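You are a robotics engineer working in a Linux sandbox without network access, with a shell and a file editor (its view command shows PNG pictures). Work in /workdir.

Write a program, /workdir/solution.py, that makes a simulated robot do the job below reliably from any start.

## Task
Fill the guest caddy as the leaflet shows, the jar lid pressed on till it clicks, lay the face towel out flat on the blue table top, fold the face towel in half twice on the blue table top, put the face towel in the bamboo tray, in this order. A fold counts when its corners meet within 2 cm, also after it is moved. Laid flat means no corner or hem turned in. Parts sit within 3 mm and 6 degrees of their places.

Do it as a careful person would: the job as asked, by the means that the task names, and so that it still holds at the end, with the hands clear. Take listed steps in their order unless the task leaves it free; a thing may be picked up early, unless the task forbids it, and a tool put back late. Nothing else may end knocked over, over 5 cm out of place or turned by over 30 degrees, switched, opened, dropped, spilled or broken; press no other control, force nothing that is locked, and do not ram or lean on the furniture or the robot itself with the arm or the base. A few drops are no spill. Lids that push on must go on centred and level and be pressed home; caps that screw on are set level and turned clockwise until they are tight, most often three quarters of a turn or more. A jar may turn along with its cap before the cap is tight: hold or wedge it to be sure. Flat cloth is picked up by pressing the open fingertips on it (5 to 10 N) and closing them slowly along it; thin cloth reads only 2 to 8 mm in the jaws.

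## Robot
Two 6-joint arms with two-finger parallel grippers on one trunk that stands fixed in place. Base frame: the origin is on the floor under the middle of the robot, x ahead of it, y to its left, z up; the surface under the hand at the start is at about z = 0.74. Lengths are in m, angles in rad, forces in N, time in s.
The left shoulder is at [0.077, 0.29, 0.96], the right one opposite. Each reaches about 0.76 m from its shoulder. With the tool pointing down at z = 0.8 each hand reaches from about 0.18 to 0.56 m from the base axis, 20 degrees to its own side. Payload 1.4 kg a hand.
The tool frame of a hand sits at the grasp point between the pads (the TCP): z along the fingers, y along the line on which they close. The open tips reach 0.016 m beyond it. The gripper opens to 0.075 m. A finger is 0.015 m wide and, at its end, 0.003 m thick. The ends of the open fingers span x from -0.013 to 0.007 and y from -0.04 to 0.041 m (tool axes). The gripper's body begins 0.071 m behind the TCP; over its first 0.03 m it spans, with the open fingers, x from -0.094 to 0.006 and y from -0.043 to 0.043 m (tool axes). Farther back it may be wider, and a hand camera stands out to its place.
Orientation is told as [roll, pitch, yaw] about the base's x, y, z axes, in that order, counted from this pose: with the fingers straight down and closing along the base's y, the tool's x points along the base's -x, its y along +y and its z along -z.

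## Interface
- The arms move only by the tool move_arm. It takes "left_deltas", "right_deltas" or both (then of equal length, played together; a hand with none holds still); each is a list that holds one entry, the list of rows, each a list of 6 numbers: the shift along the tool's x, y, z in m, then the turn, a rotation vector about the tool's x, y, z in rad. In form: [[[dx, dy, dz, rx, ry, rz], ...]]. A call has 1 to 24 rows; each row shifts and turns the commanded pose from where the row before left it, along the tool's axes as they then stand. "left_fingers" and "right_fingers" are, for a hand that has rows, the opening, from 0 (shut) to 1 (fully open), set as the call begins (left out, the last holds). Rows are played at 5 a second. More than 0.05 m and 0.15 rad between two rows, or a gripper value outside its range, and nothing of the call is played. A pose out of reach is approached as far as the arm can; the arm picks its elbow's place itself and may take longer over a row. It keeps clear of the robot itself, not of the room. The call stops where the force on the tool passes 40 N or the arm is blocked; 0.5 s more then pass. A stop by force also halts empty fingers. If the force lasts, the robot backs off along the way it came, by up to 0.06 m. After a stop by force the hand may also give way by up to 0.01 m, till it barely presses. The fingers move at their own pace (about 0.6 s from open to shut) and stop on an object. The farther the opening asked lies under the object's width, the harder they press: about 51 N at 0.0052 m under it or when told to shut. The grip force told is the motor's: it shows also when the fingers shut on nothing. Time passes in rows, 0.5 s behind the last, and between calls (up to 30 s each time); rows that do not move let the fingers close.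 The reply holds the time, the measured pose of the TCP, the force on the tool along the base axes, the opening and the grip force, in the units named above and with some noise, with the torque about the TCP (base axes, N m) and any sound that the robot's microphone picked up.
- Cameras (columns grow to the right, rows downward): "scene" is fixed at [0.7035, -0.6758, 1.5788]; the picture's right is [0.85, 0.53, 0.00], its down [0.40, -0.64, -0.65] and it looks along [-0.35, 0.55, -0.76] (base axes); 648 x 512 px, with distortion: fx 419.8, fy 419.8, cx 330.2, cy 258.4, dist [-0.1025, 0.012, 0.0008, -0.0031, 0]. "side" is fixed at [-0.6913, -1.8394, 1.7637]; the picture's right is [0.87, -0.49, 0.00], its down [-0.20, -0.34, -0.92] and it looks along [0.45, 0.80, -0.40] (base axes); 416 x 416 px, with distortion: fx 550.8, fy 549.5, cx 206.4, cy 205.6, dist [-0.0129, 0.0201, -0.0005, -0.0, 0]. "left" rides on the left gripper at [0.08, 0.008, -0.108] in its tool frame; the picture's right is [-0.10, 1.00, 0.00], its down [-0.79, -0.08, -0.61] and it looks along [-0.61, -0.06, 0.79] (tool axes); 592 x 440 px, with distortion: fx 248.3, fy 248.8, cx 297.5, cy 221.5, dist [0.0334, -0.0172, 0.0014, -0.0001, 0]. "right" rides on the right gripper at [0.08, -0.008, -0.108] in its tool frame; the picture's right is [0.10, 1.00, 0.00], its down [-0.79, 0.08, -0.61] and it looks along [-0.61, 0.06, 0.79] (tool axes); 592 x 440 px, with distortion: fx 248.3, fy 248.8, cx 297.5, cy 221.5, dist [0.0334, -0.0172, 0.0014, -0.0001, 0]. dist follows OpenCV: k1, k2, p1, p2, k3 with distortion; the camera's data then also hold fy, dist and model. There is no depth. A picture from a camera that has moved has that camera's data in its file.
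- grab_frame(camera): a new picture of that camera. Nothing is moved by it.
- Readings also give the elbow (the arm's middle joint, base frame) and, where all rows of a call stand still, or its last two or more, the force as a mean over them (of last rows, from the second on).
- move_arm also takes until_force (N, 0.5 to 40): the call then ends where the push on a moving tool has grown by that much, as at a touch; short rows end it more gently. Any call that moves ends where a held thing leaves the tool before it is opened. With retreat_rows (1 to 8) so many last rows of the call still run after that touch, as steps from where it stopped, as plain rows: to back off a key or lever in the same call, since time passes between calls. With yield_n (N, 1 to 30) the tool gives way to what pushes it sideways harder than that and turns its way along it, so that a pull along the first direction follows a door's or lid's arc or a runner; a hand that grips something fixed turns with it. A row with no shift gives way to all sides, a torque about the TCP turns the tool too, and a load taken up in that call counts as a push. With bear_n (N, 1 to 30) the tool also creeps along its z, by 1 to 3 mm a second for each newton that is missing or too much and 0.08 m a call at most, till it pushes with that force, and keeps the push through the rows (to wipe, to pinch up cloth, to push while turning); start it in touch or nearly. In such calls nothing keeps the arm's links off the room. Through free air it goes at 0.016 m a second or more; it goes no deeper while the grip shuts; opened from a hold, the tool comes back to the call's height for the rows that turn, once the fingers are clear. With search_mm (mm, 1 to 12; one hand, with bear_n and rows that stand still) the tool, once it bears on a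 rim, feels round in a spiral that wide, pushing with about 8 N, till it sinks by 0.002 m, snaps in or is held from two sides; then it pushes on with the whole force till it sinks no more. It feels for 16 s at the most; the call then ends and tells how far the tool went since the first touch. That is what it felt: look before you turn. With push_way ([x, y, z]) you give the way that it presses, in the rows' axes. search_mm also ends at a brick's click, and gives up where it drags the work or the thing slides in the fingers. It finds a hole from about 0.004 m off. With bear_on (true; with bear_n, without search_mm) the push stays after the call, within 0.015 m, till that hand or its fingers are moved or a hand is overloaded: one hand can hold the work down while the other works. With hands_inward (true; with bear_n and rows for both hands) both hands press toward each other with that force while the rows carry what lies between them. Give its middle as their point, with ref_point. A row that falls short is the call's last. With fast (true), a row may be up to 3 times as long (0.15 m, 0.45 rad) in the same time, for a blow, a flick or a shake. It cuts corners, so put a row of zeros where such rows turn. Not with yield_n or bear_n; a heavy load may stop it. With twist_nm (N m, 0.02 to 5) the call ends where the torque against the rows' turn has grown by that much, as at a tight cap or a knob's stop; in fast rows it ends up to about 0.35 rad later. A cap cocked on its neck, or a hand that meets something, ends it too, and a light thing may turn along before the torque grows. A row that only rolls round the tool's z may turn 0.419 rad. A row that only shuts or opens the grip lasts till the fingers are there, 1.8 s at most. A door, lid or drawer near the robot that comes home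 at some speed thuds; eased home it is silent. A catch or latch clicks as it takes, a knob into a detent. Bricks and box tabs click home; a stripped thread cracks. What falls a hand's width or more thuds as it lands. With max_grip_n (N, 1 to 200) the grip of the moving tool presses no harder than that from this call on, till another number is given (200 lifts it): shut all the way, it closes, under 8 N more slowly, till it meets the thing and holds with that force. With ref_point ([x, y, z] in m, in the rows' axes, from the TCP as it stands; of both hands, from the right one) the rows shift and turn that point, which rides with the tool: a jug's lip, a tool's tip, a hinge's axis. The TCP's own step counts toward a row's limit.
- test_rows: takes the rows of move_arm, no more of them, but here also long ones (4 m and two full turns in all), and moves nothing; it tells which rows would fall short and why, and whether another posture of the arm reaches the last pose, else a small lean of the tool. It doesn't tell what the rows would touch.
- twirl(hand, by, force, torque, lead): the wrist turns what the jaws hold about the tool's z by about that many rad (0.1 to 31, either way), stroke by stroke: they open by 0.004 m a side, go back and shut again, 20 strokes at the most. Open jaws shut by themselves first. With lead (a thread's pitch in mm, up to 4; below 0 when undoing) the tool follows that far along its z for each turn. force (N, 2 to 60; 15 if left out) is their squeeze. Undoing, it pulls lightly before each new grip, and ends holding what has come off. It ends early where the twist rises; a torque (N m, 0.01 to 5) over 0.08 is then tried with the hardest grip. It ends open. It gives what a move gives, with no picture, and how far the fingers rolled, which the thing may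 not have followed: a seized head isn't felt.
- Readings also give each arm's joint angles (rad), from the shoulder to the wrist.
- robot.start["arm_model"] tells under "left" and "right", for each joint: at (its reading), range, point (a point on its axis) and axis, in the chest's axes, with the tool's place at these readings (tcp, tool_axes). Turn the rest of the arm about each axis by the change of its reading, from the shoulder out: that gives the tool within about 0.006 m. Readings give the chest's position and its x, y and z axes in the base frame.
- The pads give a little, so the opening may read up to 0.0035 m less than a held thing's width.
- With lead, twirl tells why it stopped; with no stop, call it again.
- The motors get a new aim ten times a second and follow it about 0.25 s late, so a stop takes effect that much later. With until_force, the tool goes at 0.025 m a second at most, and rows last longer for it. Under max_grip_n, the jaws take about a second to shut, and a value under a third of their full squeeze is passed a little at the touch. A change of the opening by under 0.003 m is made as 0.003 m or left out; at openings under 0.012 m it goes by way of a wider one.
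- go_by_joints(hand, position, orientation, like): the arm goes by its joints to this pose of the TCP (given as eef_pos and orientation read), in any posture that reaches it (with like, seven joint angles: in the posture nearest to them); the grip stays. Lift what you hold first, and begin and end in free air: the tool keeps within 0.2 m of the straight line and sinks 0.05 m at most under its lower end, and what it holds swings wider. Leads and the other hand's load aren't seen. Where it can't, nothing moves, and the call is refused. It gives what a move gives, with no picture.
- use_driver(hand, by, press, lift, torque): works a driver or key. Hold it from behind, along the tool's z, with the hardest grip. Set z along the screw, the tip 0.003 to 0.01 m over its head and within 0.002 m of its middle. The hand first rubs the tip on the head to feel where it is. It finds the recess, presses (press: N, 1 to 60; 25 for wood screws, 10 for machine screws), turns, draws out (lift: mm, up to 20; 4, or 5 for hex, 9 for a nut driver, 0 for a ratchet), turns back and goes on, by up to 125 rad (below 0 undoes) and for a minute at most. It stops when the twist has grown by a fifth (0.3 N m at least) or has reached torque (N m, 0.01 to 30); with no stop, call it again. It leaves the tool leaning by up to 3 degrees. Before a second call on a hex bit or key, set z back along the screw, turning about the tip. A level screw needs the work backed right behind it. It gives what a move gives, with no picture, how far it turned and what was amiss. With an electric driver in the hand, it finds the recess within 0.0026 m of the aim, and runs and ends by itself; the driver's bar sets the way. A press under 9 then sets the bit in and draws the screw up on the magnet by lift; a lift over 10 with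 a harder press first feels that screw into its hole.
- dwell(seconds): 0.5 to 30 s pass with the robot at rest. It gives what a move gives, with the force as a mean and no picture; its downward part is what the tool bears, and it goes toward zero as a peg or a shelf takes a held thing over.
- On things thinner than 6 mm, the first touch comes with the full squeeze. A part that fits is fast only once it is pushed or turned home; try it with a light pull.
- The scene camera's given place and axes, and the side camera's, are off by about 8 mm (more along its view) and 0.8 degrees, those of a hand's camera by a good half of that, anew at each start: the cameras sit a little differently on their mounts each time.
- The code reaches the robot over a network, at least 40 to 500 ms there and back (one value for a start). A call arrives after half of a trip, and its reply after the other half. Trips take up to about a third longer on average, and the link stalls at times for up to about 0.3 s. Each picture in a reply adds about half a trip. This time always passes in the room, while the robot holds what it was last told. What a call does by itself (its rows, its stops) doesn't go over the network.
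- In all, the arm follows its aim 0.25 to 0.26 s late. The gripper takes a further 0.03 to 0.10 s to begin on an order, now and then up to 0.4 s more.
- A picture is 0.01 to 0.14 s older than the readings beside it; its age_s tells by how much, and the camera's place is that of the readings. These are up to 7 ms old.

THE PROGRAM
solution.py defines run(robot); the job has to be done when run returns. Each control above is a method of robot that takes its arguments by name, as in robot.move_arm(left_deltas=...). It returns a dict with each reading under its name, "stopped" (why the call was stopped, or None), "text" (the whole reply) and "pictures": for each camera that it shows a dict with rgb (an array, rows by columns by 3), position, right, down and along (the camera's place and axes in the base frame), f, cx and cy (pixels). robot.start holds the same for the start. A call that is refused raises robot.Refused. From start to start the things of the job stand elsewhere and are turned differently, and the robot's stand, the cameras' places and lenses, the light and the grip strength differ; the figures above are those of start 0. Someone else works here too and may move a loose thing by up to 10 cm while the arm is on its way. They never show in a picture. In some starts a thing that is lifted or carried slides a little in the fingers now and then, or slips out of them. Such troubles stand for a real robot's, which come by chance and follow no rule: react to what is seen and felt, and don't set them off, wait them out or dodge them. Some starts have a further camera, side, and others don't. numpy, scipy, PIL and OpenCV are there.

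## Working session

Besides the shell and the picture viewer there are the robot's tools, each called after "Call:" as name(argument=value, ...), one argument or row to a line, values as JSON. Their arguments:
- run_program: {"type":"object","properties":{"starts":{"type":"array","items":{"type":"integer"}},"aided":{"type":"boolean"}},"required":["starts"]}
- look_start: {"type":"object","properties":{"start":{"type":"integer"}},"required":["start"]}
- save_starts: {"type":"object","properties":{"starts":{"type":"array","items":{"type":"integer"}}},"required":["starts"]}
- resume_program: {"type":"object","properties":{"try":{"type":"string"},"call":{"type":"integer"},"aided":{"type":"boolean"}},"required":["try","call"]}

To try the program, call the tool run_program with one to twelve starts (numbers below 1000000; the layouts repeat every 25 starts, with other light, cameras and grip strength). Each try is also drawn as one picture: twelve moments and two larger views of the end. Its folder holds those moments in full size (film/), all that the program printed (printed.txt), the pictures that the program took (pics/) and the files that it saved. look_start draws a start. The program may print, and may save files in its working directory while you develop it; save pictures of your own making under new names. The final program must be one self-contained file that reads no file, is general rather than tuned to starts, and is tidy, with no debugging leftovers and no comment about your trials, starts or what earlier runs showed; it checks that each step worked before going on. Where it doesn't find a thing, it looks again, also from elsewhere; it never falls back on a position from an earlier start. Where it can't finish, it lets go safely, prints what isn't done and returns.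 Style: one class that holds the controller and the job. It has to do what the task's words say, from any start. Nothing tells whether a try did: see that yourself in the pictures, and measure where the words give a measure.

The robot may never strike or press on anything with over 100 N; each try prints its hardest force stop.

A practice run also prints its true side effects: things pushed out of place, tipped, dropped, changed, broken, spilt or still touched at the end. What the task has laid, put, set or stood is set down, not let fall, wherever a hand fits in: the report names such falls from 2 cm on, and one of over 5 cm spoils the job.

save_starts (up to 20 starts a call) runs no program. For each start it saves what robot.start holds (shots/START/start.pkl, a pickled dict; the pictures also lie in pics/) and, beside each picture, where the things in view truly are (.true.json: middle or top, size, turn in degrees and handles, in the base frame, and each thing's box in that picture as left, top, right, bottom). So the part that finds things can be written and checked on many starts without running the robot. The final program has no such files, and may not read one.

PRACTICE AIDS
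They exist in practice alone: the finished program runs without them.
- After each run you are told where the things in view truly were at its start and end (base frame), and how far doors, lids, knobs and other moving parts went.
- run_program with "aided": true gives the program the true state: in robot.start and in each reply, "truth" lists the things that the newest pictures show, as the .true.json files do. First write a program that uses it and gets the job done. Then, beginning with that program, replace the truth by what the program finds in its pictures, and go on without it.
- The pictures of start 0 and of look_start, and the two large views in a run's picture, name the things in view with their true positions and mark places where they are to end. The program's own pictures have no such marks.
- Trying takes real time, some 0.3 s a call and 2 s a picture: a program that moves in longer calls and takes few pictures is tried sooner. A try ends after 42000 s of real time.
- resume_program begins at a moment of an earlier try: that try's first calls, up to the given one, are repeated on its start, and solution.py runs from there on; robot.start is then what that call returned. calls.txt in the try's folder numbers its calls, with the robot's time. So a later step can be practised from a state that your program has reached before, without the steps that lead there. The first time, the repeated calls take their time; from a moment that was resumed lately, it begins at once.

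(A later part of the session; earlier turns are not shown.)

View /workdir/view/a.png

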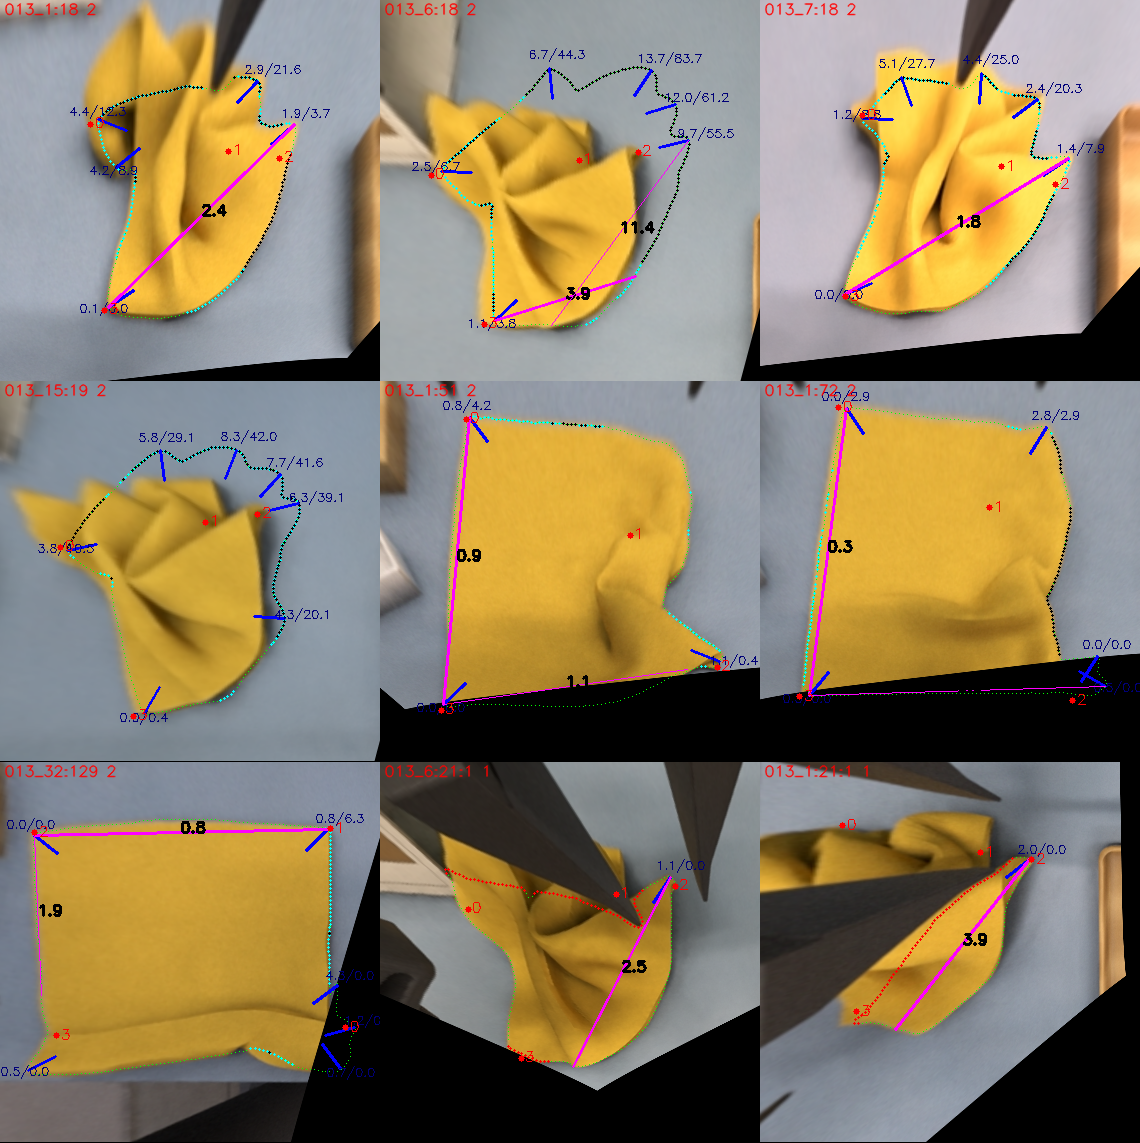

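View /workdir/view/b.png

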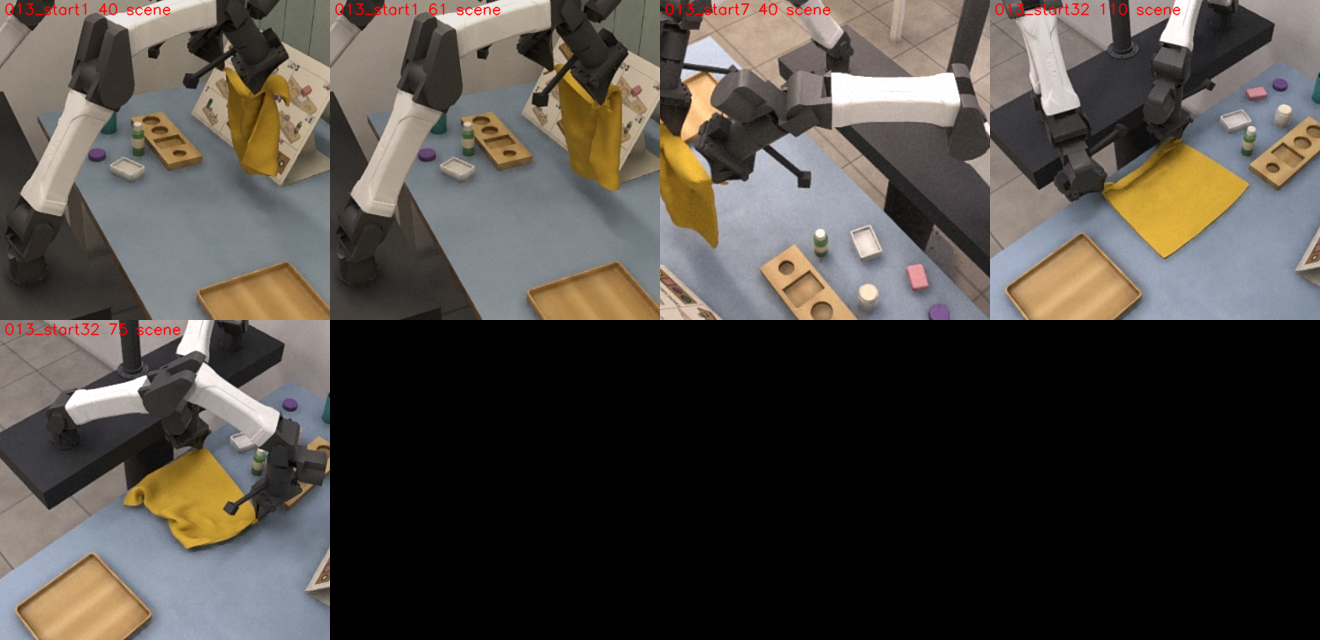

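```bash
cd /workdir && cat > /tmp/t.py <<'EOF'
import sys; sys.path.insert(0,'/workdir/dev')
from t_plan import *
np.set_printoptions(precision=3)
for s in range(25):
    T=layout(s); 
    if 'leaflet' not in T: print(s,'no leaflet'); continue
    J,T=true_job(s); c=J.things['caddy'].p; tx,ty=c[0]+.1,c[1]-.31
    t=T['leaflet']; a=yawed(np.radians(t['yaw']+90)); m=np.array(t['centre'])-a[:,0]*.0965
    e=[m-.21*a[:,1],m+.21*a[:,1]]
    print(s,'tx %.2f ty %.2f'%(tx,ty),'foot right end rel',(e[0][:2]-[tx,ty]).round(3),'left end',(e[1][:2]-[tx,ty]).round(3))
for r,n in (('013_start7',52),('013_start7',55),('013_start7',59),('013_start1',80),('013_start32',59)):
    D=run_log(r); k=max(k for k in states(r) if k<n); J,h,rr=restore(r,k,D); J.reading=D['calls'][n-1][2]
    ang={h:J.angles(h) for h in HANDS}; op=max(J.reading[h+'_opening'] for h in HANDS)
    print(r,n,'gap nominal %.3f true %.3f'%(arms_gap(J.arms,ang,op),arms_gap({h:J.true_arm(h) for h in HANDS},ang,op)))
    B=[]
    for h in HANDS:
        p,axes,joints,_=forward(J.arms[h],ang[h]); L=resampled(joints[1:],.025,closed=False)[0]; P=hand_points(p,axes,op); B.append((np.vstack([L,P]),np.repeat([.05,.008],[len(L),len(P)]),len(L),p,axes))
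    d=cdist(B[0][0],B[1][0])-B[0][1][:,None]-B[1][1]; i,j=np.unravel_index(d.argmin(),d.shape)
    print('   ',[('link %d/%d'%(k,b[2]) if k<b[2] else (b[0][k]-b[3])@b[4]) for k,b in zip((i,j),B)])
EOF
python /tmp/t.py
```

```text
0 tx 0.58 ty -0.07 foot right end rel [0.003 0.064] left end [0.025 0.484]
1 no leaflet
2 no leaflet
3 tx 0.53 ty 0.03 foot right end rel [-0.027  0.049] left end [0.009 0.468]
4 tx 0.58 ty 0.03 foot right end rel [-0.005  0.068] left end [-0.02   0.488]
5 no leaflet
6 tx 0.58 ty 0.03 foot right end rel [-0.016  0.073] left end [0.006 0.493]
7 no leaflet
8 no leaflet
9 no leaflet
10 tx 0.58 ty -0.02 foot right end rel [-0.012  0.147] left end [0.017 0.566]
11 no leaflet
12 no leaflet
13 tx 0.63 ty -0.07 foot right end rel [-0.006 -0.02 ] left end [-0.006  0.4  ]
14 no leaflet
15 tx 0.53 ty 0.03 foot right end rel [0.004 0.145] left end [0.127 0.547]
16 tx 0.53 ty 0.03 foot right end rel [ 0.044 -0.023] left end [0.044 0.397]
17 tx 0.53 ty -0.07 foot right end rel [-0.031  0.164] left end [0.013 0.582]
18 tx 0.53 ty -0.12 foot right end rel [0.093 0.129] left end [0.034 0.545]
19 no leaflet
20 no leaflet
21 no leaflet
22 no leaflet
23 tx 0.53 ty -0.12 foot right end rel [0.088 0.097] left end [-0.021  0.503]
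24 no leaflet
013_start7 52 gap nominal 0.001 true -0.004
    ['link 21/26', 'link 8/26']
013_start7 55 gap nominal -0.000 true -0.006
    ['link 20/26', 'link 8/26']
013_start7 59 gap nominal 0.002 true -0.004
    ['link 21/26', 'link 8/26']
013_start1 80 gap nominal 0.002 true 0.010
    ['link 18/26', 'link 22/26']
013_start32 59 gap nominal 0.010 true 0.004
    ['link 21/26', 'link 12/26']
```

```bash
cd /workdir && python - <<'EOF'
def edit(p,*pairs):
    p='/workdir/'+p; s=open(p).read()
    for pr in pairs:
        if len(pr)==2:
            assert s.count(pr[0])>=1,(p,pr[0]); s=s.replace(*pr)
        else:
            a=s.index(pr[0]); b=s.index(pr[1],a+1) if pr[1] else len(s); s=s[:a]+pr[2]+s[b:]
    open(p,'w').write(s)
open('/workdir/dev/ed.py','w').write('''def edit(p,*pairs):
    p='/workdir/'+p; s=open(p).read()
    for pr in pairs:
        if len(pr)==2:
            assert s.count(pr[0])>=1,(p,pr[0]); s=s.replace(*pr)
        else:
            a=s.index(pr[0]); b=s.index(pr[1],a+1) if pr[1] else len(s); s=s[:a]+pr[2]+s[b:]
    open(p,'w').write(s)
''')
edit('src/37_body.py',
('def own_gap','def arms_gap','''def body_gap(arm, q, opening):
    """The gap between a hand and the robot's stand, its trunk and its own upper arm."""
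    p, axes, joints, _ = forward(arm, q)
    upper = resampled(np.vstack([joints[0] - 0.05 * UP, joints[:3]]), 0.02, closed=False)[0]
    return min(cdist(HAND_BODY @ axes.T + p, upper).min() - 0.055,
               gaps(hand_points(p, axes, opening), [STAND, TRUNK]).min())


'''),
('[0.05, 0.008]','[0.057, 0.01]'),('(0.162, 0.46, 0.097)','(0.166, 0.465, 0.102)'),('(0.06, 0.06, 0.8)','(0.065, 0.065, 0.8)'),
("    return np.array(least)","    return np.array(least or [np.inf])"))
edit('src/50_core.py',("        self.fixed = [STAND, TRUNK]\n",""))
edit('src/60_find.py',("            self.fixed = [STAND, TRUNK, self.leaflet]\n",""),
("gaps(point, self.fixed[2:]).min(initial=1.0) > 0.0","gaps(point, self.solids(*SHAPES)).min() > 0.0"))
edit('src/57_plan.py',
('    def solids','    def bearing','''    def solids(self, *but):
        return [solid_of(name, thing) for name, thing in self.things.items()
                if name not in but and name not in self.held] + [self.leaflet] * bool(self.leaflet)

    def reaches(self, hand, *poses, opening=OPENING):
        """Whether the arm takes these poses with something to spare."""
        arm = self.true_arm(hand)
        for p, axes in poses:
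            if norm(p - 0.22 * axes[:, 2] - arm.points[1]) > 0.56:
                return False
            q, miss = reach(arm, p, axes, 0.08)
            if (miss > 5e-4 or body_gap(self.arms[hand], q, opening) < 0.0
                    or inverse(arm, p + 0.012 * unit(p - arm.points[1]), axes, q, 0.08)[1] > 5e-4):
                return False
        return True

    def room(self, hand, pose, opening, rise, solids):
        """The gap that a hand keeps on its way down to a pose; -1 where it cannot get there."""
        poses = [raised(pose, height) for height in {0.0, rise / 2, rise}]
        least = min(gaps(hand_points(*pose, opening), solids).min() for pose in poses)
        return least if least > 0 and self.reaches(hand, *poses, opening=opening) else -1.0

    def apart(self, poses, opening=OPENING):
        return arms_gap(self.arms, {hand: reach(self.true_arm(hand), *poses[hand])[0]
                                    for hand in HANDS}, opening)

'''),
("row = [[arms_gap(arms, angles, opening)]]","row = [[arms_gap(self.arms, angles, opening) + 0.01]]"),
("row += [[own_gap(arms[hand], angles[hand])], gaps(np.vstack(points), solids),\n                        gaps(joints[3:], solids) - 0.04]",
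 "row += [[body_gap(self.arms[hand], angles[hand], opening) + 0.01],\n                        gaps(np.vstack(points), solids), gaps(joints[3:], solids) - 0.04]"),
('    def vantage','    def rest_pose','''    def vantage(self, hand, points):
        """A pose from which the hand's camera shows most of the points, steeply and from near."""
        place, camera = self.cameras[hand]
        shoulder = self.arms[hand].points[0]
        facing, poses, costs = self.bearing(hand, points.mean(0)), [], []
        spots = np.array([at(shoulder + far * yawed(facing + swing)[:, 0], z) for far, swing, z in product(
            np.arange(0.2, 0.56, 0.04), (-0.6, -0.3, 0.0, 0.3, 0.6), (0.92, 0.96, 1.0, 1.04, 1.08))])
        for yaw, pitch in product(np.arange(-1.6, 1.61, 0.4), (-0.15, 0.0, 0.15, 0.3, 0.45)):
            axes = tool_axes(facing + yaw, pitch)
            eyes = spots + axes @ place
            rays = points - eyes[:, None]
            x, y, depth = np.moveaxis(rays @ axes @ camera.T, -1, 0)
            x, y = np.abs(x) / np.maximum(depth, 0.01), y / np.maximum(depth, 0.01)
            shown = (x < 1.1) & (np.abs(y) < 0.82) & ((y < -0.15) | (x > np.minimum(0.55 + 0.75 * y, 0.8)))
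            cost = 3 * (1 - shown.mean(1)) + (norm(rays[..., :2]) / -rays[..., 2]).mean(1) \\
                + norm(rays).mean(1)
            poses += [(spot, axes) for spot in spots]
            costs += list(np.where(eyes[:, 0] > STAND.half[0] + 0.01, cost, np.inf))
        return next(poses[i] for i in np.argsort(costs)
                    if self.room(hand, poses[i], OPENING, 0.0, self.solids()) > 0.025)

'''))
edit('src/35_cloth.py',
('def cloth_outline','    mask = cv2.morph','''def cloth_outline(views, z=CLOTH):
    """The towel's outline on the table, anticlockwise and a point a millimetre, or None.

    It holds what all views agree on, which leaves out cloth that only stands in the line of
    sight.  seen tells for each point whether the views show what lies beyond it.
    """
    share, known = np.ones(PLAN.shape[:2], np.float32), np.zeros(PLAN.shape[:2], bool)
    for view in views:
        near = cv2.dilate(colour_mask(view, ["towel"]), np.ones((5, 5), np.uint8)) > 0.5
        yellow, shown = plan_map([view], [np.clip(-view.blue / 0.9, 0, 1) * near], z)
        share, known = np.where(shown, np.minimum(share, yellow), share), known | shown
    mask = cv2.GaussianBlur(share * known, (0, 0), 1.0) > 0.5
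'''),
('    cells = tuple(','def line_through','''    known = cv2.erode(known.astype(np.uint8), np.ones((9, 9), np.uint8))
    i, j = np.round((points - PLAN[0, 0]) / 0.001).astype(int).T
    return Record(points=points, seen=known[i, j] > 0, area=abs(area), middle=points.mean(0))


'''),
('def raised_doubt','def cloth_corners',''),
('            doubt = (2 * max','            corners.append','''            doubt = 2 * max(0.0, 1.2 - turn[i], turn[i] - 2.0) + 2 * max(0.0, 1.3 - wide[i])
'''),
('def hems','def corner_shift','''def hems(cloth):
    """Pairs of corners that may be the ends of a hem, in the outline's order, the likeliest first."""
    corners, turn, found = cloth_corners(cloth), bends(cloth), []
    for a, b in permutations(corners, 2):
        between = np.arange(a.index, a.index + (b.index - a.index) % len(turn)) % len(turn)
        inner, short = turn[between[20:-20]], TOWEL - 0.005 - 0.001 * len(between)
        if abs(short) < 0.07:
            doubt = (a.doubt + b.doubt + abs(short) / 0.025
                     + 2 * max(0.0, inner.max() - 0.6) + 3 * max(0.0, -inner.min() - 0.3))
            found.append(Record(ends=(a, b), doubt=doubt))
    return sorted(found, key=lambda hem: hem.doubt)


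'''),
('def corner_shift','def quadrangle','''def near_corner(view, corner):
    """The corner as a near view shows it."""
    cloth = cloth_outline([view])
    if cloth is not None:
        other = min(cloth_corners(cloth), key=lambda c: norm(c.xy - corner.xy), default=None)
        if other and norm(other.xy - corner.xy) < 0.035:
            return other.xy
        if norm(cloth.points - corner.xy).min() < 0.012:
            return corner.xy
    raise Trouble("the towel is not where it was seen")


'''),
("PINCH = 0.045 ","PINCH = 0.042 "))
edit('dev/lib.py',("    dots(o,px(cl.points[cl.parallax>.006][::4]),1,(255,255,0),1); dots(o,px(cl.points[cl.parallax>.012][::4]),1,(0,0,0),1)\n",""),("'%.1f/%.1f'%(c.doubt,1000*cl.parallax[c.index])","'%.1f'%c.doubt"),
("H=hems(cl); H=H[:1]+[h for h in H if norm(h.ends[0].xy-H[0].ends[0].xy)+norm(h.ends[1].xy-H[0].ends[1].xy)>.15][:1]","H=hems(cl)[:2]"))
edit('dev/t_plan.py',("; J.fixed=[STAND,TRUNK,J.leaflet]",""))
EOF
python dev/t_cl2.py 0.19 3 013_1:18 013_6:18 013_7:18 013_15:19 013_1:51 013_32:51; cat src/70_towel.py | sed -n 1,60p
```

```text
013_1:18 [('right', [0.22, -0.14, 0.95], ['caddy']), ('left', [0.38, 0.03, 1.05], [])]
013_6:18 [('right', [0.27, -0.37, 1.09], ['caddy']), ('left', [0.36, 0.19, 0.95], [])]
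013_7:18 [('right', [0.18, -0.18, 0.95], ['caddy']), ('left', [0.32, -0.03, 1.03], [])]
013_15:19 [('right', [0.26, -0.39, 1.08], ['caddy']), ('left', [0.24, 0.2, 0.95], [])]
013_1:51 [('right', [0.18, -0.14, 0.95], ['caddy']), ('left', [0.17, -0.16, 1.01], [])]
013_32:51 [('right', [0.29, -0.43, 1.04], ['caddy']), ('left', [0.25, 0.13, 1.07], [])]

    # ------------------------------------------------------------------------ handling cloth

    def see_towel(self, points=None):
        """The towel's whole outline, from as many places as that takes."""
        points = self.cloth.points[::20] if points is None else points
        views, cloth = [], None
        for hand in ("right", "left") * 3:
            middle = points.mean(0)
            wider = np.column_stack([points + 0.02 * unit(points - middle),
                                     np.full(len(points), TABLE)])
            pose = next(filter(None, (
                self.vantage(hand, share * wider + (1 - share) * at(middle, TABLE), least=0.3)
                for share in (1.0, 0.7, 0.3))), None)
            if pose is None:
                continue
            self.park(OTHER[hand])
            self.travel({hand: pose}, OPENING)
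            views.append(self.look(hand))
            cloth = cloth_outline(views)
            if cloth is None:
                points = self.towel_place()
            elif cloth.seen.mean() < 0.985:
                points = cloth.points[~cloth.seen][::5]
            elif len(views) < 2:
                points = cloth.points[::20]
            else:
                break
        if cloth is None:
            raise Trouble("cannot find the towel")
        self.cloth = cloth
        return cloth

    def towel_place(self):
        """Corners of the freest square for the flat towel: near left, near right, far right and
        far left."""
        solids, best = self.solids()[2:], (-np.inf, None)
        square = TOWEL / 2 * np.array([[-1, 1], [-1, -1], [1, -1], [1, 1]])
        sheet = block(square[1:3, 0], square[2:, 1], (0.0, 0.0), 0.03)
        shoulders = np.array([self.arms[hand].points[0, :2] for hand in HANDS + HANDS[::-1]])
        front = max(self.table_front, 0.185)
        for x, y, yaw in product(front + np.arange(0.155, 0.22, 0.005), np.arange(-0.3, 0.15, 0.01),
                                 (0.0, -0.1, 0.1, -0.2, 0.2)):
            corners = square @ yawed(yaw)[:2, :2].T + [x, y]
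            far = norm(corners - shoulders).max()
            value = min(corners[:, 0].min() - front, 0.025) - 0.4 * max(far - 0.62, 0.0) \
                - 0.01 * far - 0.02 * abs(yaw)
            if value > best[0]:
                cloth = sheet @ yawed(yaw).T + [x, y, CLOTH]
                value -= 0.5 * np.maximum(0.035 - gaps(cloth, solids), 0.0).sum()
                best = max(best, (value, corners), key=lambda option: option[0])
        return best[1]

    def spot(self, hand, xy, yaw, z=CLOTH):
        """The fingers' ends at a place, the hand as upright as it can be there; or None."""
        facing = self.bearing(hand, xy)
        yaw = facing + wrap(yaw - facing)
        for pitch in sorted(PITCHES, key=abs):
            if self.room(hand, tip_at(xy, z, tool_axes(yaw, pitch)), PINCH, 0.04,
                         self.solids()) > 0.006:
```

```bash
cd /workdir; ls; ls src dev; wc -l src/*.py; cat src/00_head.py src/10_geom.py
```

```text
__pycache__
dev
pics
runs
shots
solution.py
src
start0
view
dev:
base.py
build.sh
cam.py
colstat.py
e1.py
e2.py
e3.py
ed.py
errm.py
fits.pkl
harness.py
ld.py
lg.sh
lib.py
montage.py
pics.py
sim.py
spy.py
t_a.py
t_cl.py
t_cl2.py
t_err.py
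t_filt.py
t_fing.py
t_fric.py
t_kp.py
t_lay.py
t_plan.py
t_plan2.py
t_room.py
t_self.py
t_self2.py
t_self3.py
t_tp.py
t_tr.py
t_tr2.py
t_tw.py
v0.py
x1.py
x2.py
x3.py
x4.py
x5.py
x6.py
xc.py
xt.py
xw.py

src:
00_head.py
10_geom.py
20_shapes.py
30_vision.py
35_cloth.py
37_body.py
50_core.py
55_move.py
57_plan.py
60_find.py
65_parts.py
70_towel.py
   26 src/00_head.py
  125 src/10_geom.py
   78 src/20_shapes.py
  280 src/30_vision.py
  155 src/35_cloth.py
  116 src/37_body.py
  194 src/50_core.py
  109 src/55_move.py
  114 src/57_plan.py
   75 src/60_find.py
  132 src/65_parts.py
  147 src/70_towel.py
 1551 total
"""Fills the guest caddy, then lays the face towel flat, folds it twice and puts it in the tray.

All poses are in the base frame.  The arms' readings and the cameras' mounts are a few degrees
off, so one Kalman filter learns their errors from the outlines of the caddy and the tray; each
grasp and each insertion is then aimed from a picture taken just before it.
"""
from itertools import permutations, product
from types import SimpleNamespace as Record

import cv2
import numpy as np
from scipy.ndimage import gaussian_filter1d, maximum_filter1d
from scipy.spatial.distance import cdist
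from scipy.spatial.transform import Rotation

TABLE = 0.74
SAFE = 0.885    # an empty hand with its TCP above this passes over all things
UP = np.array([0.0, 0.0, 1.0])
OPENING = 0.075
HANDS = ("left", "right")
SIDE = {"left": 1.0, "right": -1.0}
OTHER = {"left": "right", "right": "left"}


class Trouble(Exception):
    """A step that cannot be done as things stand."""


# ---------------------------------------------------------------------------- geometry

DOWN = np.diag([-1.0, 1.0, -1.0])


def rot(vector):
    return cv2.Rodrigues(np.array(vector, float))[0]


def rotvec(matrix):
    return Rotation.from_matrix(matrix).as_rotvec()


def yawed(angle):
    return rot([0.0, 0.0, angle])


def tool_axes(yaw=0.0, pitch=0.0, roll=0.0):
    """Axes of a hand that faces the way of yaw and whose fingers lean ahead by pitch."""
    return yawed(yaw) @ rot([0.0, -pitch, 0.0]) @ rot([roll, 0.0, 0.0]) @ DOWN


def heading(vector):
    return float(np.arctan2(vector[1], vector[0]))


def wrap(angle, period=2 * np.pi):
    return (angle + period / 2) % period - period / 2


def norm(vector):
    return np.linalg.norm(vector, axis=-1)


def unit(vector):
    return vector / np.maximum(norm(vector), 1e-12)[..., None]


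def skew(v):
    return np.array([[0.0, -v[2], v[1]], [v[2], 0.0, -v[0]], [-v[1], v[0], 0.0]])


def at(xy, z):
    return np.array([xy[0], xy[1], z], float)


def turned_left(xy):
    return np.stack([-xy[..., 1], xy[..., 0]], -1)


def ring(half_x, half_y, corner, z, count=32):
    """Points round a rectangle with rounded corners; a circle where all three sizes agree."""
    angles = (np.arange(count) + 0.5) * 2 * np.pi / count
    way = np.column_stack([np.cos(angles), np.sin(angles)])
    xy = np.sign(way) * [half_x - corner, half_y - corner] + corner * way
    return np.column_stack([xy, np.full(count, z)])


def circle(radius, z):
    return ring(radius, radius, radius, z)


def resampled(points, step, closed=True):
    """Evenly spread points along a polyline, and its direction at each."""
    ends = np.roll(points, -1, 0) if closed else points[1:]
    starts = points[:len(ends)]
    lengths = norm(ends - starts)
    run = np.concatenate([[0.0], np.cumsum(lengths)])
    where = np.arange(step / 2, run[-1], step)
    i = np.searchsorted(run, where, side="right") - 1
    ways = unit(ends - starts)[i]
    return starts[i] + ways * (where - run[i])[:, None], ways


def chain(model, chest):
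    """The arm's six joints as lines in the base frame."""
    used = [i for i, axis in enumerate(model["axis"]) if any(axis)]
    return Record(
        used=used, zero=np.array(model["at"])[used], limits=np.array(model["range"])[used],
        points=np.array(model["point"])[used] + chest, axes=unit(np.array(model["axis"])[used]),
        tcp=np.array(model["tcp"]) + chest, tool=rot(rotvec(np.array(model["tool_axes"]).T)))


def forward(arm, q):
    """TCP, tool axes, joint points and joint axes at the angles q."""
    turn, shift = np.eye(3), np.zeros(3)
    points, axes = np.empty((6, 3)), np.empty((6, 3))
    for i in range(6):
        points[i], axes[i] = turn @ arm.points[i] + shift, turn @ arm.axes[i]
        turn = turn @ rot(arm.axes[i] * (q[i] - arm.zero[i]))
        shift = points[i] - turn @ arm.points[i]
    return turn @ arm.tcp + shift, turn @ arm.tool, points, axes


def jacobian(tcp, points, axes):
    """Turn and shift of the TCP (six rows) for each joint (six columns)."""
    return np.vstack([axes.T, np.cross(axes, tcp - points).T])


def inverse(arm, p, axes, q, margin=0.0):
    """Joint angles for a pose, starting from q, and by how much they miss it."""
    weight = np.array([0.3, 0.3, 0.3, 1.0, 1.0, 1.0])
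    low, high = arm.limits[:, 0] + margin, arm.limits[:, 1] - margin
    miss = np.inf
    for _ in range(40):
        tcp, tool, points, lines = forward(arm, q)
        error = weight * np.concatenate([cv2.Rodrigues(axes @ tool.T)[0].ravel(), p - tcp])
        before, miss = miss, norm(error)
        if miss < 5e-5 or abs(before - miss) < 1e-3 * miss:
            break
        slope = weight[:, None] * jacobian(tcp, points, lines)
        step = np.linalg.solve(slope.T @ slope + 1e-4 * np.eye(6), slope.T @ error)
        q = np.clip(q + step * min(1.0, 0.5 / np.abs(step).max()), low, high)
    return q, miss


def reach(arm, p, axes, margin=0.0):
    """Like inverse, from the arm's usual posture turned towards the pose."""
    swing = heading(p - arm.points[0]) - heading(arm.tcp - arm.points[0])
    q = arm.zero.copy()
    q[0] += swing * arm.axes[0, 2]
    q[5] = wrap(q[5] + (heading(axes[:, 1]) - heading(arm.tool[:, 1]) - swing) * arm.axes[5, 2])
    return inverse(arm, p, axes, q, margin)
```

```bash
cd /workdir; cat src/35_cloth.py src/37_body.py
```

```text
# ---------------------------------------------------------------------------- cloth

TOWEL = 0.30            # length of a hem
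CLOTH = TABLE + 0.004   # level of a single layer
PINCH = 0.042           # opening of the fingers as they come down on cloth
INSET = 0.016           # how far inside a corner they come down
# Turns of a hand from the way that leads into a corner, each with its cost.
TWISTS = {0.0: 0.0, np.pi: 0.0, 0.8: 0.3, -0.8: 0.3, 2.35: 0.3, -2.35: 0.3, 1.57: 0.5, -1.57: 0.5}
PLAN = np.moveaxis(np.mgrid[0.08:0.9:0.001, -0.7:0.5:0.001], 0, -1)


def plan_map(views, images, z):
    """The views' images laid on the level z and blended, and where any view shows that level."""
    coarse = np.dstack([PLAN[2::5, 2::5], np.full_like(PLAN[2::5, 2::5, 0], z)])
    total, weight = np.zeros((2,) + PLAN.shape[:2], np.float32)
    for view, image in zip(views, images):
        pixels, far = (cv2.resize(values.astype(np.float32), PLAN.shape[1::-1])
                       for values in (project(view, coarse), norm(coarse - view.place)))
        shown = 1 - cv2.dilate(view.own, np.ones((7, 7), np.uint8)).astype(np.float32)
        shown[:2] = shown[-2:] = shown[:, :2] = shown[:, -2:] = 0.0
        trust = sample(shown, pixels) / far ** 8
        total += trust * sample(image.astype(np.float32), pixels)
        weight += trust
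    return total / np.maximum(weight, 1e-6), weight > 0


def straight_edge(before, after):
    """The ends of the longest straight line at which one map gives way to the other along x."""
    change = cv2.blur(np.roll(before, 5, 0) * np.roll(after, -5, 0), (3, 5))[:, ::4]
    points = PLAN[:, ::4][(change > 0.4) & (change == maximum_filter1d(change, 15, 0))]
    best = points[:0]
    for yaw in np.arange(-0.6, 0.6, 0.01):
        across = points @ yawed(yaw)[:2, 0]
        counts, limits = np.histogram(across, np.arange(-0.3, 1.2, 0.004))
        mine = points[np.abs(across - limits[np.argmax(counts[1:] + counts[:-1]) + 1]) < 0.005]
        best = max(best, mine, key=len)
    if len(best) < 25:
        return None
    middle, way = line_through(best[np.argsort(best[:, 1])])
    return middle + np.percentile((best - middle) @ way, [2, 98])[:, None] * way


def cloth_outline(views, z=CLOTH):
    """The towel's outline on the table, anticlockwise and a point a millimetre, or None.

    It holds what all views agree on, which leaves out cloth that only stands in the line of
    sight.  seen tells for each point whether the views show what lies beyond it.
    """
    share, known = np.ones(PLAN.shape[:2], np.float32), np.zeros(PLAN.shape[:2], bool)
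    for view in views:
        near = cv2.dilate(colour_mask(view, ["towel"]), np.ones((5, 5), np.uint8)) > 0.5
        yellow, shown = plan_map([view], [np.clip(-view.blue / 0.9, 0, 1) * near], z)
        share, known = np.where(shown, np.minimum(share, yellow), share), known | shown
    mask = cv2.GaussianBlur(share * known, (0, 0), 1.0) > 0.5
    mask = cv2.morphologyEx(mask.astype(np.uint8), cv2.MORPH_OPEN, np.ones((3, 3), np.uint8))
    contours = cv2.findContours(mask, cv2.RETR_EXTERNAL, cv2.CHAIN_APPROX_NONE)[0]
    contour = max(contours, key=cv2.contourArea, default=None)
    if contour is None or cv2.contourArea(contour) < 1500:
        return None
    points = PLAN[0, 0] + 0.001 * gaussian_filter1d(contour[:, 0, ::-1].astype(float), 1.5, axis=0,
                                                    mode="wrap")
    area = cv2.contourArea(points.astype(np.float32), oriented=True)
    points = resampled(points if area > 0 else points[::-1], 0.001)[0]
    known = cv2.erode(known.astype(np.uint8), np.ones((9, 9), np.uint8))
    i, j = np.round((points - PLAN[0, 0]) / 0.001).astype(int).T
    return Record(points=points, seen=known[i, j] > 0, area=abs(area), middle=points.mean(0))


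def line_through(points):
    """A point on the line that fits the points best, and its way from the first to the last."""
    middle = points.mean(0)
    way = np.linalg.svd(points - middle, full_matrices=False)[2][0]
    return middle, way * np.sign(way @ (points[-1] - points[0]))


def crossing(line, other):
    (p, way), (q, other_way) = line, other
    normal = turned_left(other_way)
    return p + way * ((q - p) @ normal) / (way @ normal)


def bends(cloth, arm=18):
    """How far the outline turns to the left at each point, judged over arm millimetres."""
    ahead = np.roll(cloth.points, -arm, 0) - cloth.points
    behind = cloth.points - np.roll(cloth.points, arm, 0)
    return np.arctan2((turned_left(behind) * ahead).sum(1), (behind * ahead).sum(1))


def cloth_corners(cloth):
    """The outline's sharp corners in their order, each with the way that leads into the cloth
    and a doubt that it is a true corner which lies flat and alone."""
    turn, wide, corners = bends(cloth), bends(cloth, 45), []
    for i in np.flatnonzero((turn > 0.7) & (turn == maximum_filter1d(turn, 31, mode="wrap"))):
        around = np.arange(i - 30, i + 31) % len(turn)
        if cloth.seen[around[18:-18]].all():
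            points = cloth.points[around]
            inward = unit(unit(points[0] - points[30]) + unit(points[-1] - points[30]))
            doubt = 2 * max(0.0, 1.2 - turn[i], turn[i] - 2.0) + 2 * max(0.0, 1.3 - wide[i])
            corners.append(Record(index=i, xy=points[30], inward=inward, doubt=doubt))
    return corners


def hems(cloth):
    """Pairs of corners that may be the ends of a hem, in the outline's order, the likeliest first."""
    corners, turn, found = cloth_corners(cloth), bends(cloth), []
    for a, b in permutations(corners, 2):
        between = np.arange(a.index, a.index + (b.index - a.index) % len(turn)) % len(turn)
        inner, short = turn[between[20:-20]], TOWEL - 0.005 - 0.001 * len(between)
        if abs(short) < 0.07:
            doubt = (a.doubt + b.doubt + abs(short) / 0.025
                     + 2 * max(0.0, inner.max() - 0.6) + 3 * max(0.0, -inner.min() - 0.3))
            found.append(Record(ends=(a, b), doubt=doubt))
    return sorted(found, key=lambda hem: hem.doubt)


def near_corner(view, corner):
    """The corner as a near view shows it."""
    cloth = cloth_outline([view])
    if cloth is not None:
        other = min(cloth_corners(cloth), key=lambda c: norm(c.xy - corner.xy), default=None)
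        if other and norm(other.xy - corner.xy) < 0.035:
            return other.xy
        if norm(cloth.points - corner.xy).min() < 0.012:
            return corner.xy
    raise Trouble("the towel is not where it was seen")


def quadrangle(cloth):
    """The four straight sides that fit the outline: their corners in order, and for each corner
    how far the cloth stays away from it; misfit is how far the outline strays from the sides."""
    points = cloth.points
    corners = cv2.boxPoints(cv2.minAreaRect((points * 1000).astype(np.float32))) / 1000.0
    corners = corners[np.argsort([heading(corner - cloth.middle) for corner in corners])]
    for _ in range(3):
        ways = np.roll(corners, -1, 0) - corners
        along = ((points[:, None] - corners) * ways).sum(-1) / norm(ways) ** 2
        off = np.abs(((points[:, None] - corners) * turned_left(unit(ways))).sum(-1))
        sides = []
        for i in range(4):
            mine = (off.argmin(1) == i) & (np.abs(along[:, i] - 0.5) < 0.42) & cloth.seen
            if mine.sum() < 30:
                return None
            sides.append(line_through(points[mine]))
        corners = np.array([crossing(sides[i - 1], sides[i]) for i in range(4)])
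    return Record(corners=corners, sides=norm(np.roll(corners, -1, 0) - corners),
                  missing=norm(points[:, None] - corners).min(0),
                  misfit=off.min(1)[cloth.seen].max())


def corners_of(points):
    """The corners of a rectangle, each with the way that halves its angle."""
    inward = unit(unit(np.roll(points, 1, 0) - points) + unit(np.roll(points, -1, 0) - points))
    return [Record(xy=xy, inward=way) for xy, way in zip(points, inward)]


# ---------------------------------------------------------------------------- keeping clear

TIP = np.array([0.001, 0.0, 0.016])   # middle of the fingers' ends, in the tool frame
PAD = np.array([-0.002, 0.0, 0.016])  # where the pads take a part, at their ends


def block(x, y, z, step=0.018):
    """Points all over a box, given by its ranges."""
    lines = [np.linspace(low, high, int((high - low) / step) + 2) for low, high in (x, y, z)]
    return np.array(list(product(*lines)))


HAND_BODY = np.vstack([
    block((-0.094, 0.007), (-0.046, 0.046), (-0.1, -0.06)),
    block((-0.076, -0.012), (-0.032, 0.032), (-0.22, -0.1), 0.03),
    block((-0.022, 0.022), (-0.03, 0.03), (-0.025, 0.0), 0.015) @ rot([0.0, 0.66, 0.0])
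    + [0.08, 0.0, -0.108],
    block((0.0, 0.055), (-0.012, 0.012), (-0.145, -0.115))])
# Cuts through a finger: z, how far its front stands out along -x, and its thickness.
FINGER_CUTS = [(0.016, 0.006, 0.003), (0.008, 0.014, 0.0045), (-0.004, 0.026, 0.007),
               (-0.014, 0.037, 0.011), (-0.024, 0.048, 0.015), (-0.035, 0.062, 0.025),
               (-0.045, 0.075, 0.035), (-0.06, 0.094, 0.035)]
FINGER = np.vstack([block((-front, 0.008), (0.0, thick), (z, z), 0.01)
                    for z, front, thick in FINGER_CUTS])


def hand_points(p, axes, opening):
    finger = FINGER + [0.0, opening / 2, 0.0]
    return np.vstack([HAND_BODY, finger, finger * [1, -1, 1]]) @ axes.T + p


def hand_mask(view, opening):
    """Where the view's own hand hides the room."""
    canvas, level = np.zeros_like(view.dark), FINGER[:, 2]
    pieces = [FINGER[(level <= low[0]) & (level >= high[0])] + [0.0, opening / 2, 0.0]
              for low, high in zip(FINGER_CUTS, FINGER_CUTS[1:])]
    draw_bodies(canvas, view, pieces + [piece * [1, -1, 1] for piece in pieces]
                + [block((-0.094, 0.007), (-0.075, 0.075), (-0.1, -0.06), 0.2)],
                view.tcp, view.tool)
    thick = cv2.morphologyEx(view.dark, cv2.MORPH_OPEN, np.ones((25, 25), np.uint8))
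    thick[:len(thick) // 2] = 0
    return (cv2.dilate(canvas, np.ones((13, 13), np.uint8)) & view.dark
            | cv2.erode(canvas, np.ones((9, 9), np.uint8)) | thick)


def solid(p, axes, size, corner=0.0):
    """A box with rounded upright edges; p is the middle of its foot, size as for a shape."""
    return Record(middle=p + axes[:, 2] * size[2] / 2, axes=axes, corner=corner,
                  half=np.array([size[0] - corner, size[1] - corner, size[2] / 2]))


def solid_of(name, thing):
    size = SHAPES[name].size
    return solid(thing.p, thing.axes, size, 0.0 if SHAPES[name].period else size[0])


def gaps(points, solids):
    """The least distance from the points to each of the solids; below zero inside it."""
    least = []
    for box in solids:
        out = np.abs((points - box.middle) @ box.axes) - box.half
        aside = norm(np.maximum(out[:, :2], 0)) + np.minimum(out[:, :2].max(1), 0) - box.corner
        out = np.column_stack([aside, out[:, 2]])
        least.append((norm(np.maximum(out, 0)) + np.minimum(out.max(1), 0)).min())
    return np.array(least or [np.inf])


def body_gap(arm, q, opening):
    """The gap between a hand and the robot's stand, its trunk and its own upper arm."""
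    p, axes, joints, _ = forward(arm, q)
    upper = resampled(np.vstack([joints[0] - 0.05 * UP, joints[:3]]), 0.02, closed=False)[0]
    return min(cdist(HAND_BODY @ axes.T + p, upper).min() - 0.055,
               gaps(hand_points(p, axes, opening), [STAND, TRUNK]).min())


def arms_gap(arms, angles, opening):
    """The gap between the two arms at these joint angles."""
    balls = []
    for hand in HANDS:
        p, axes, joints, _ = forward(arms[hand], angles[hand])
        links, points = resampled(joints[1:], 0.025, closed=False)[0], hand_points(p, axes, opening)
        balls.append((np.vstack([links, points]),
                      np.repeat([0.057, 0.01], [len(links), len(points)])))
    (left, left_radii), (right, right_radii) = balls
    return (cdist(left, right) - left_radii[:, None] - right_radii).min()


STAND = solid(np.array([0.0, 0.0, 0.77]), np.eye(3), (0.166, 0.465, 0.102))
TRUNK = solid(np.array([0.0, 0.0, 0.81]), np.eye(3), (0.065, 0.065, 0.8))


def leaflet_solid(ends):
    """The leaflet, which leans back from a lower edge of which this much was seen."""
    length, way = norm(ends[1] - ends[0]), unit(ends[1] - ends[0])
    axes = yawed(heading(way) - np.pi / 2) @ rot([0.0, 0.63, 0.0])
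    return solid(at(ends.mean(0), TABLE) + 0.03 * axes[:, 0], axes,
                 (0.03, max(length / 2, 0.42 - length / 2) + 0.005, 0.33))


def tip_at(xy, z, axes):
    """The pose that puts the fingers' ends at a place."""
    return at(xy, z) - axes @ TIP, axes


def raised(pose, height):
    return pose[0] + height * UP, pose[1]


def spot_pose(spot):
    return tip_at(spot.tip, spot.tip[2], tool_axes(spot.yaw, spot.pitch))


def plan_cost(plan):
    return sum(option.cost for option in plan.values())
```

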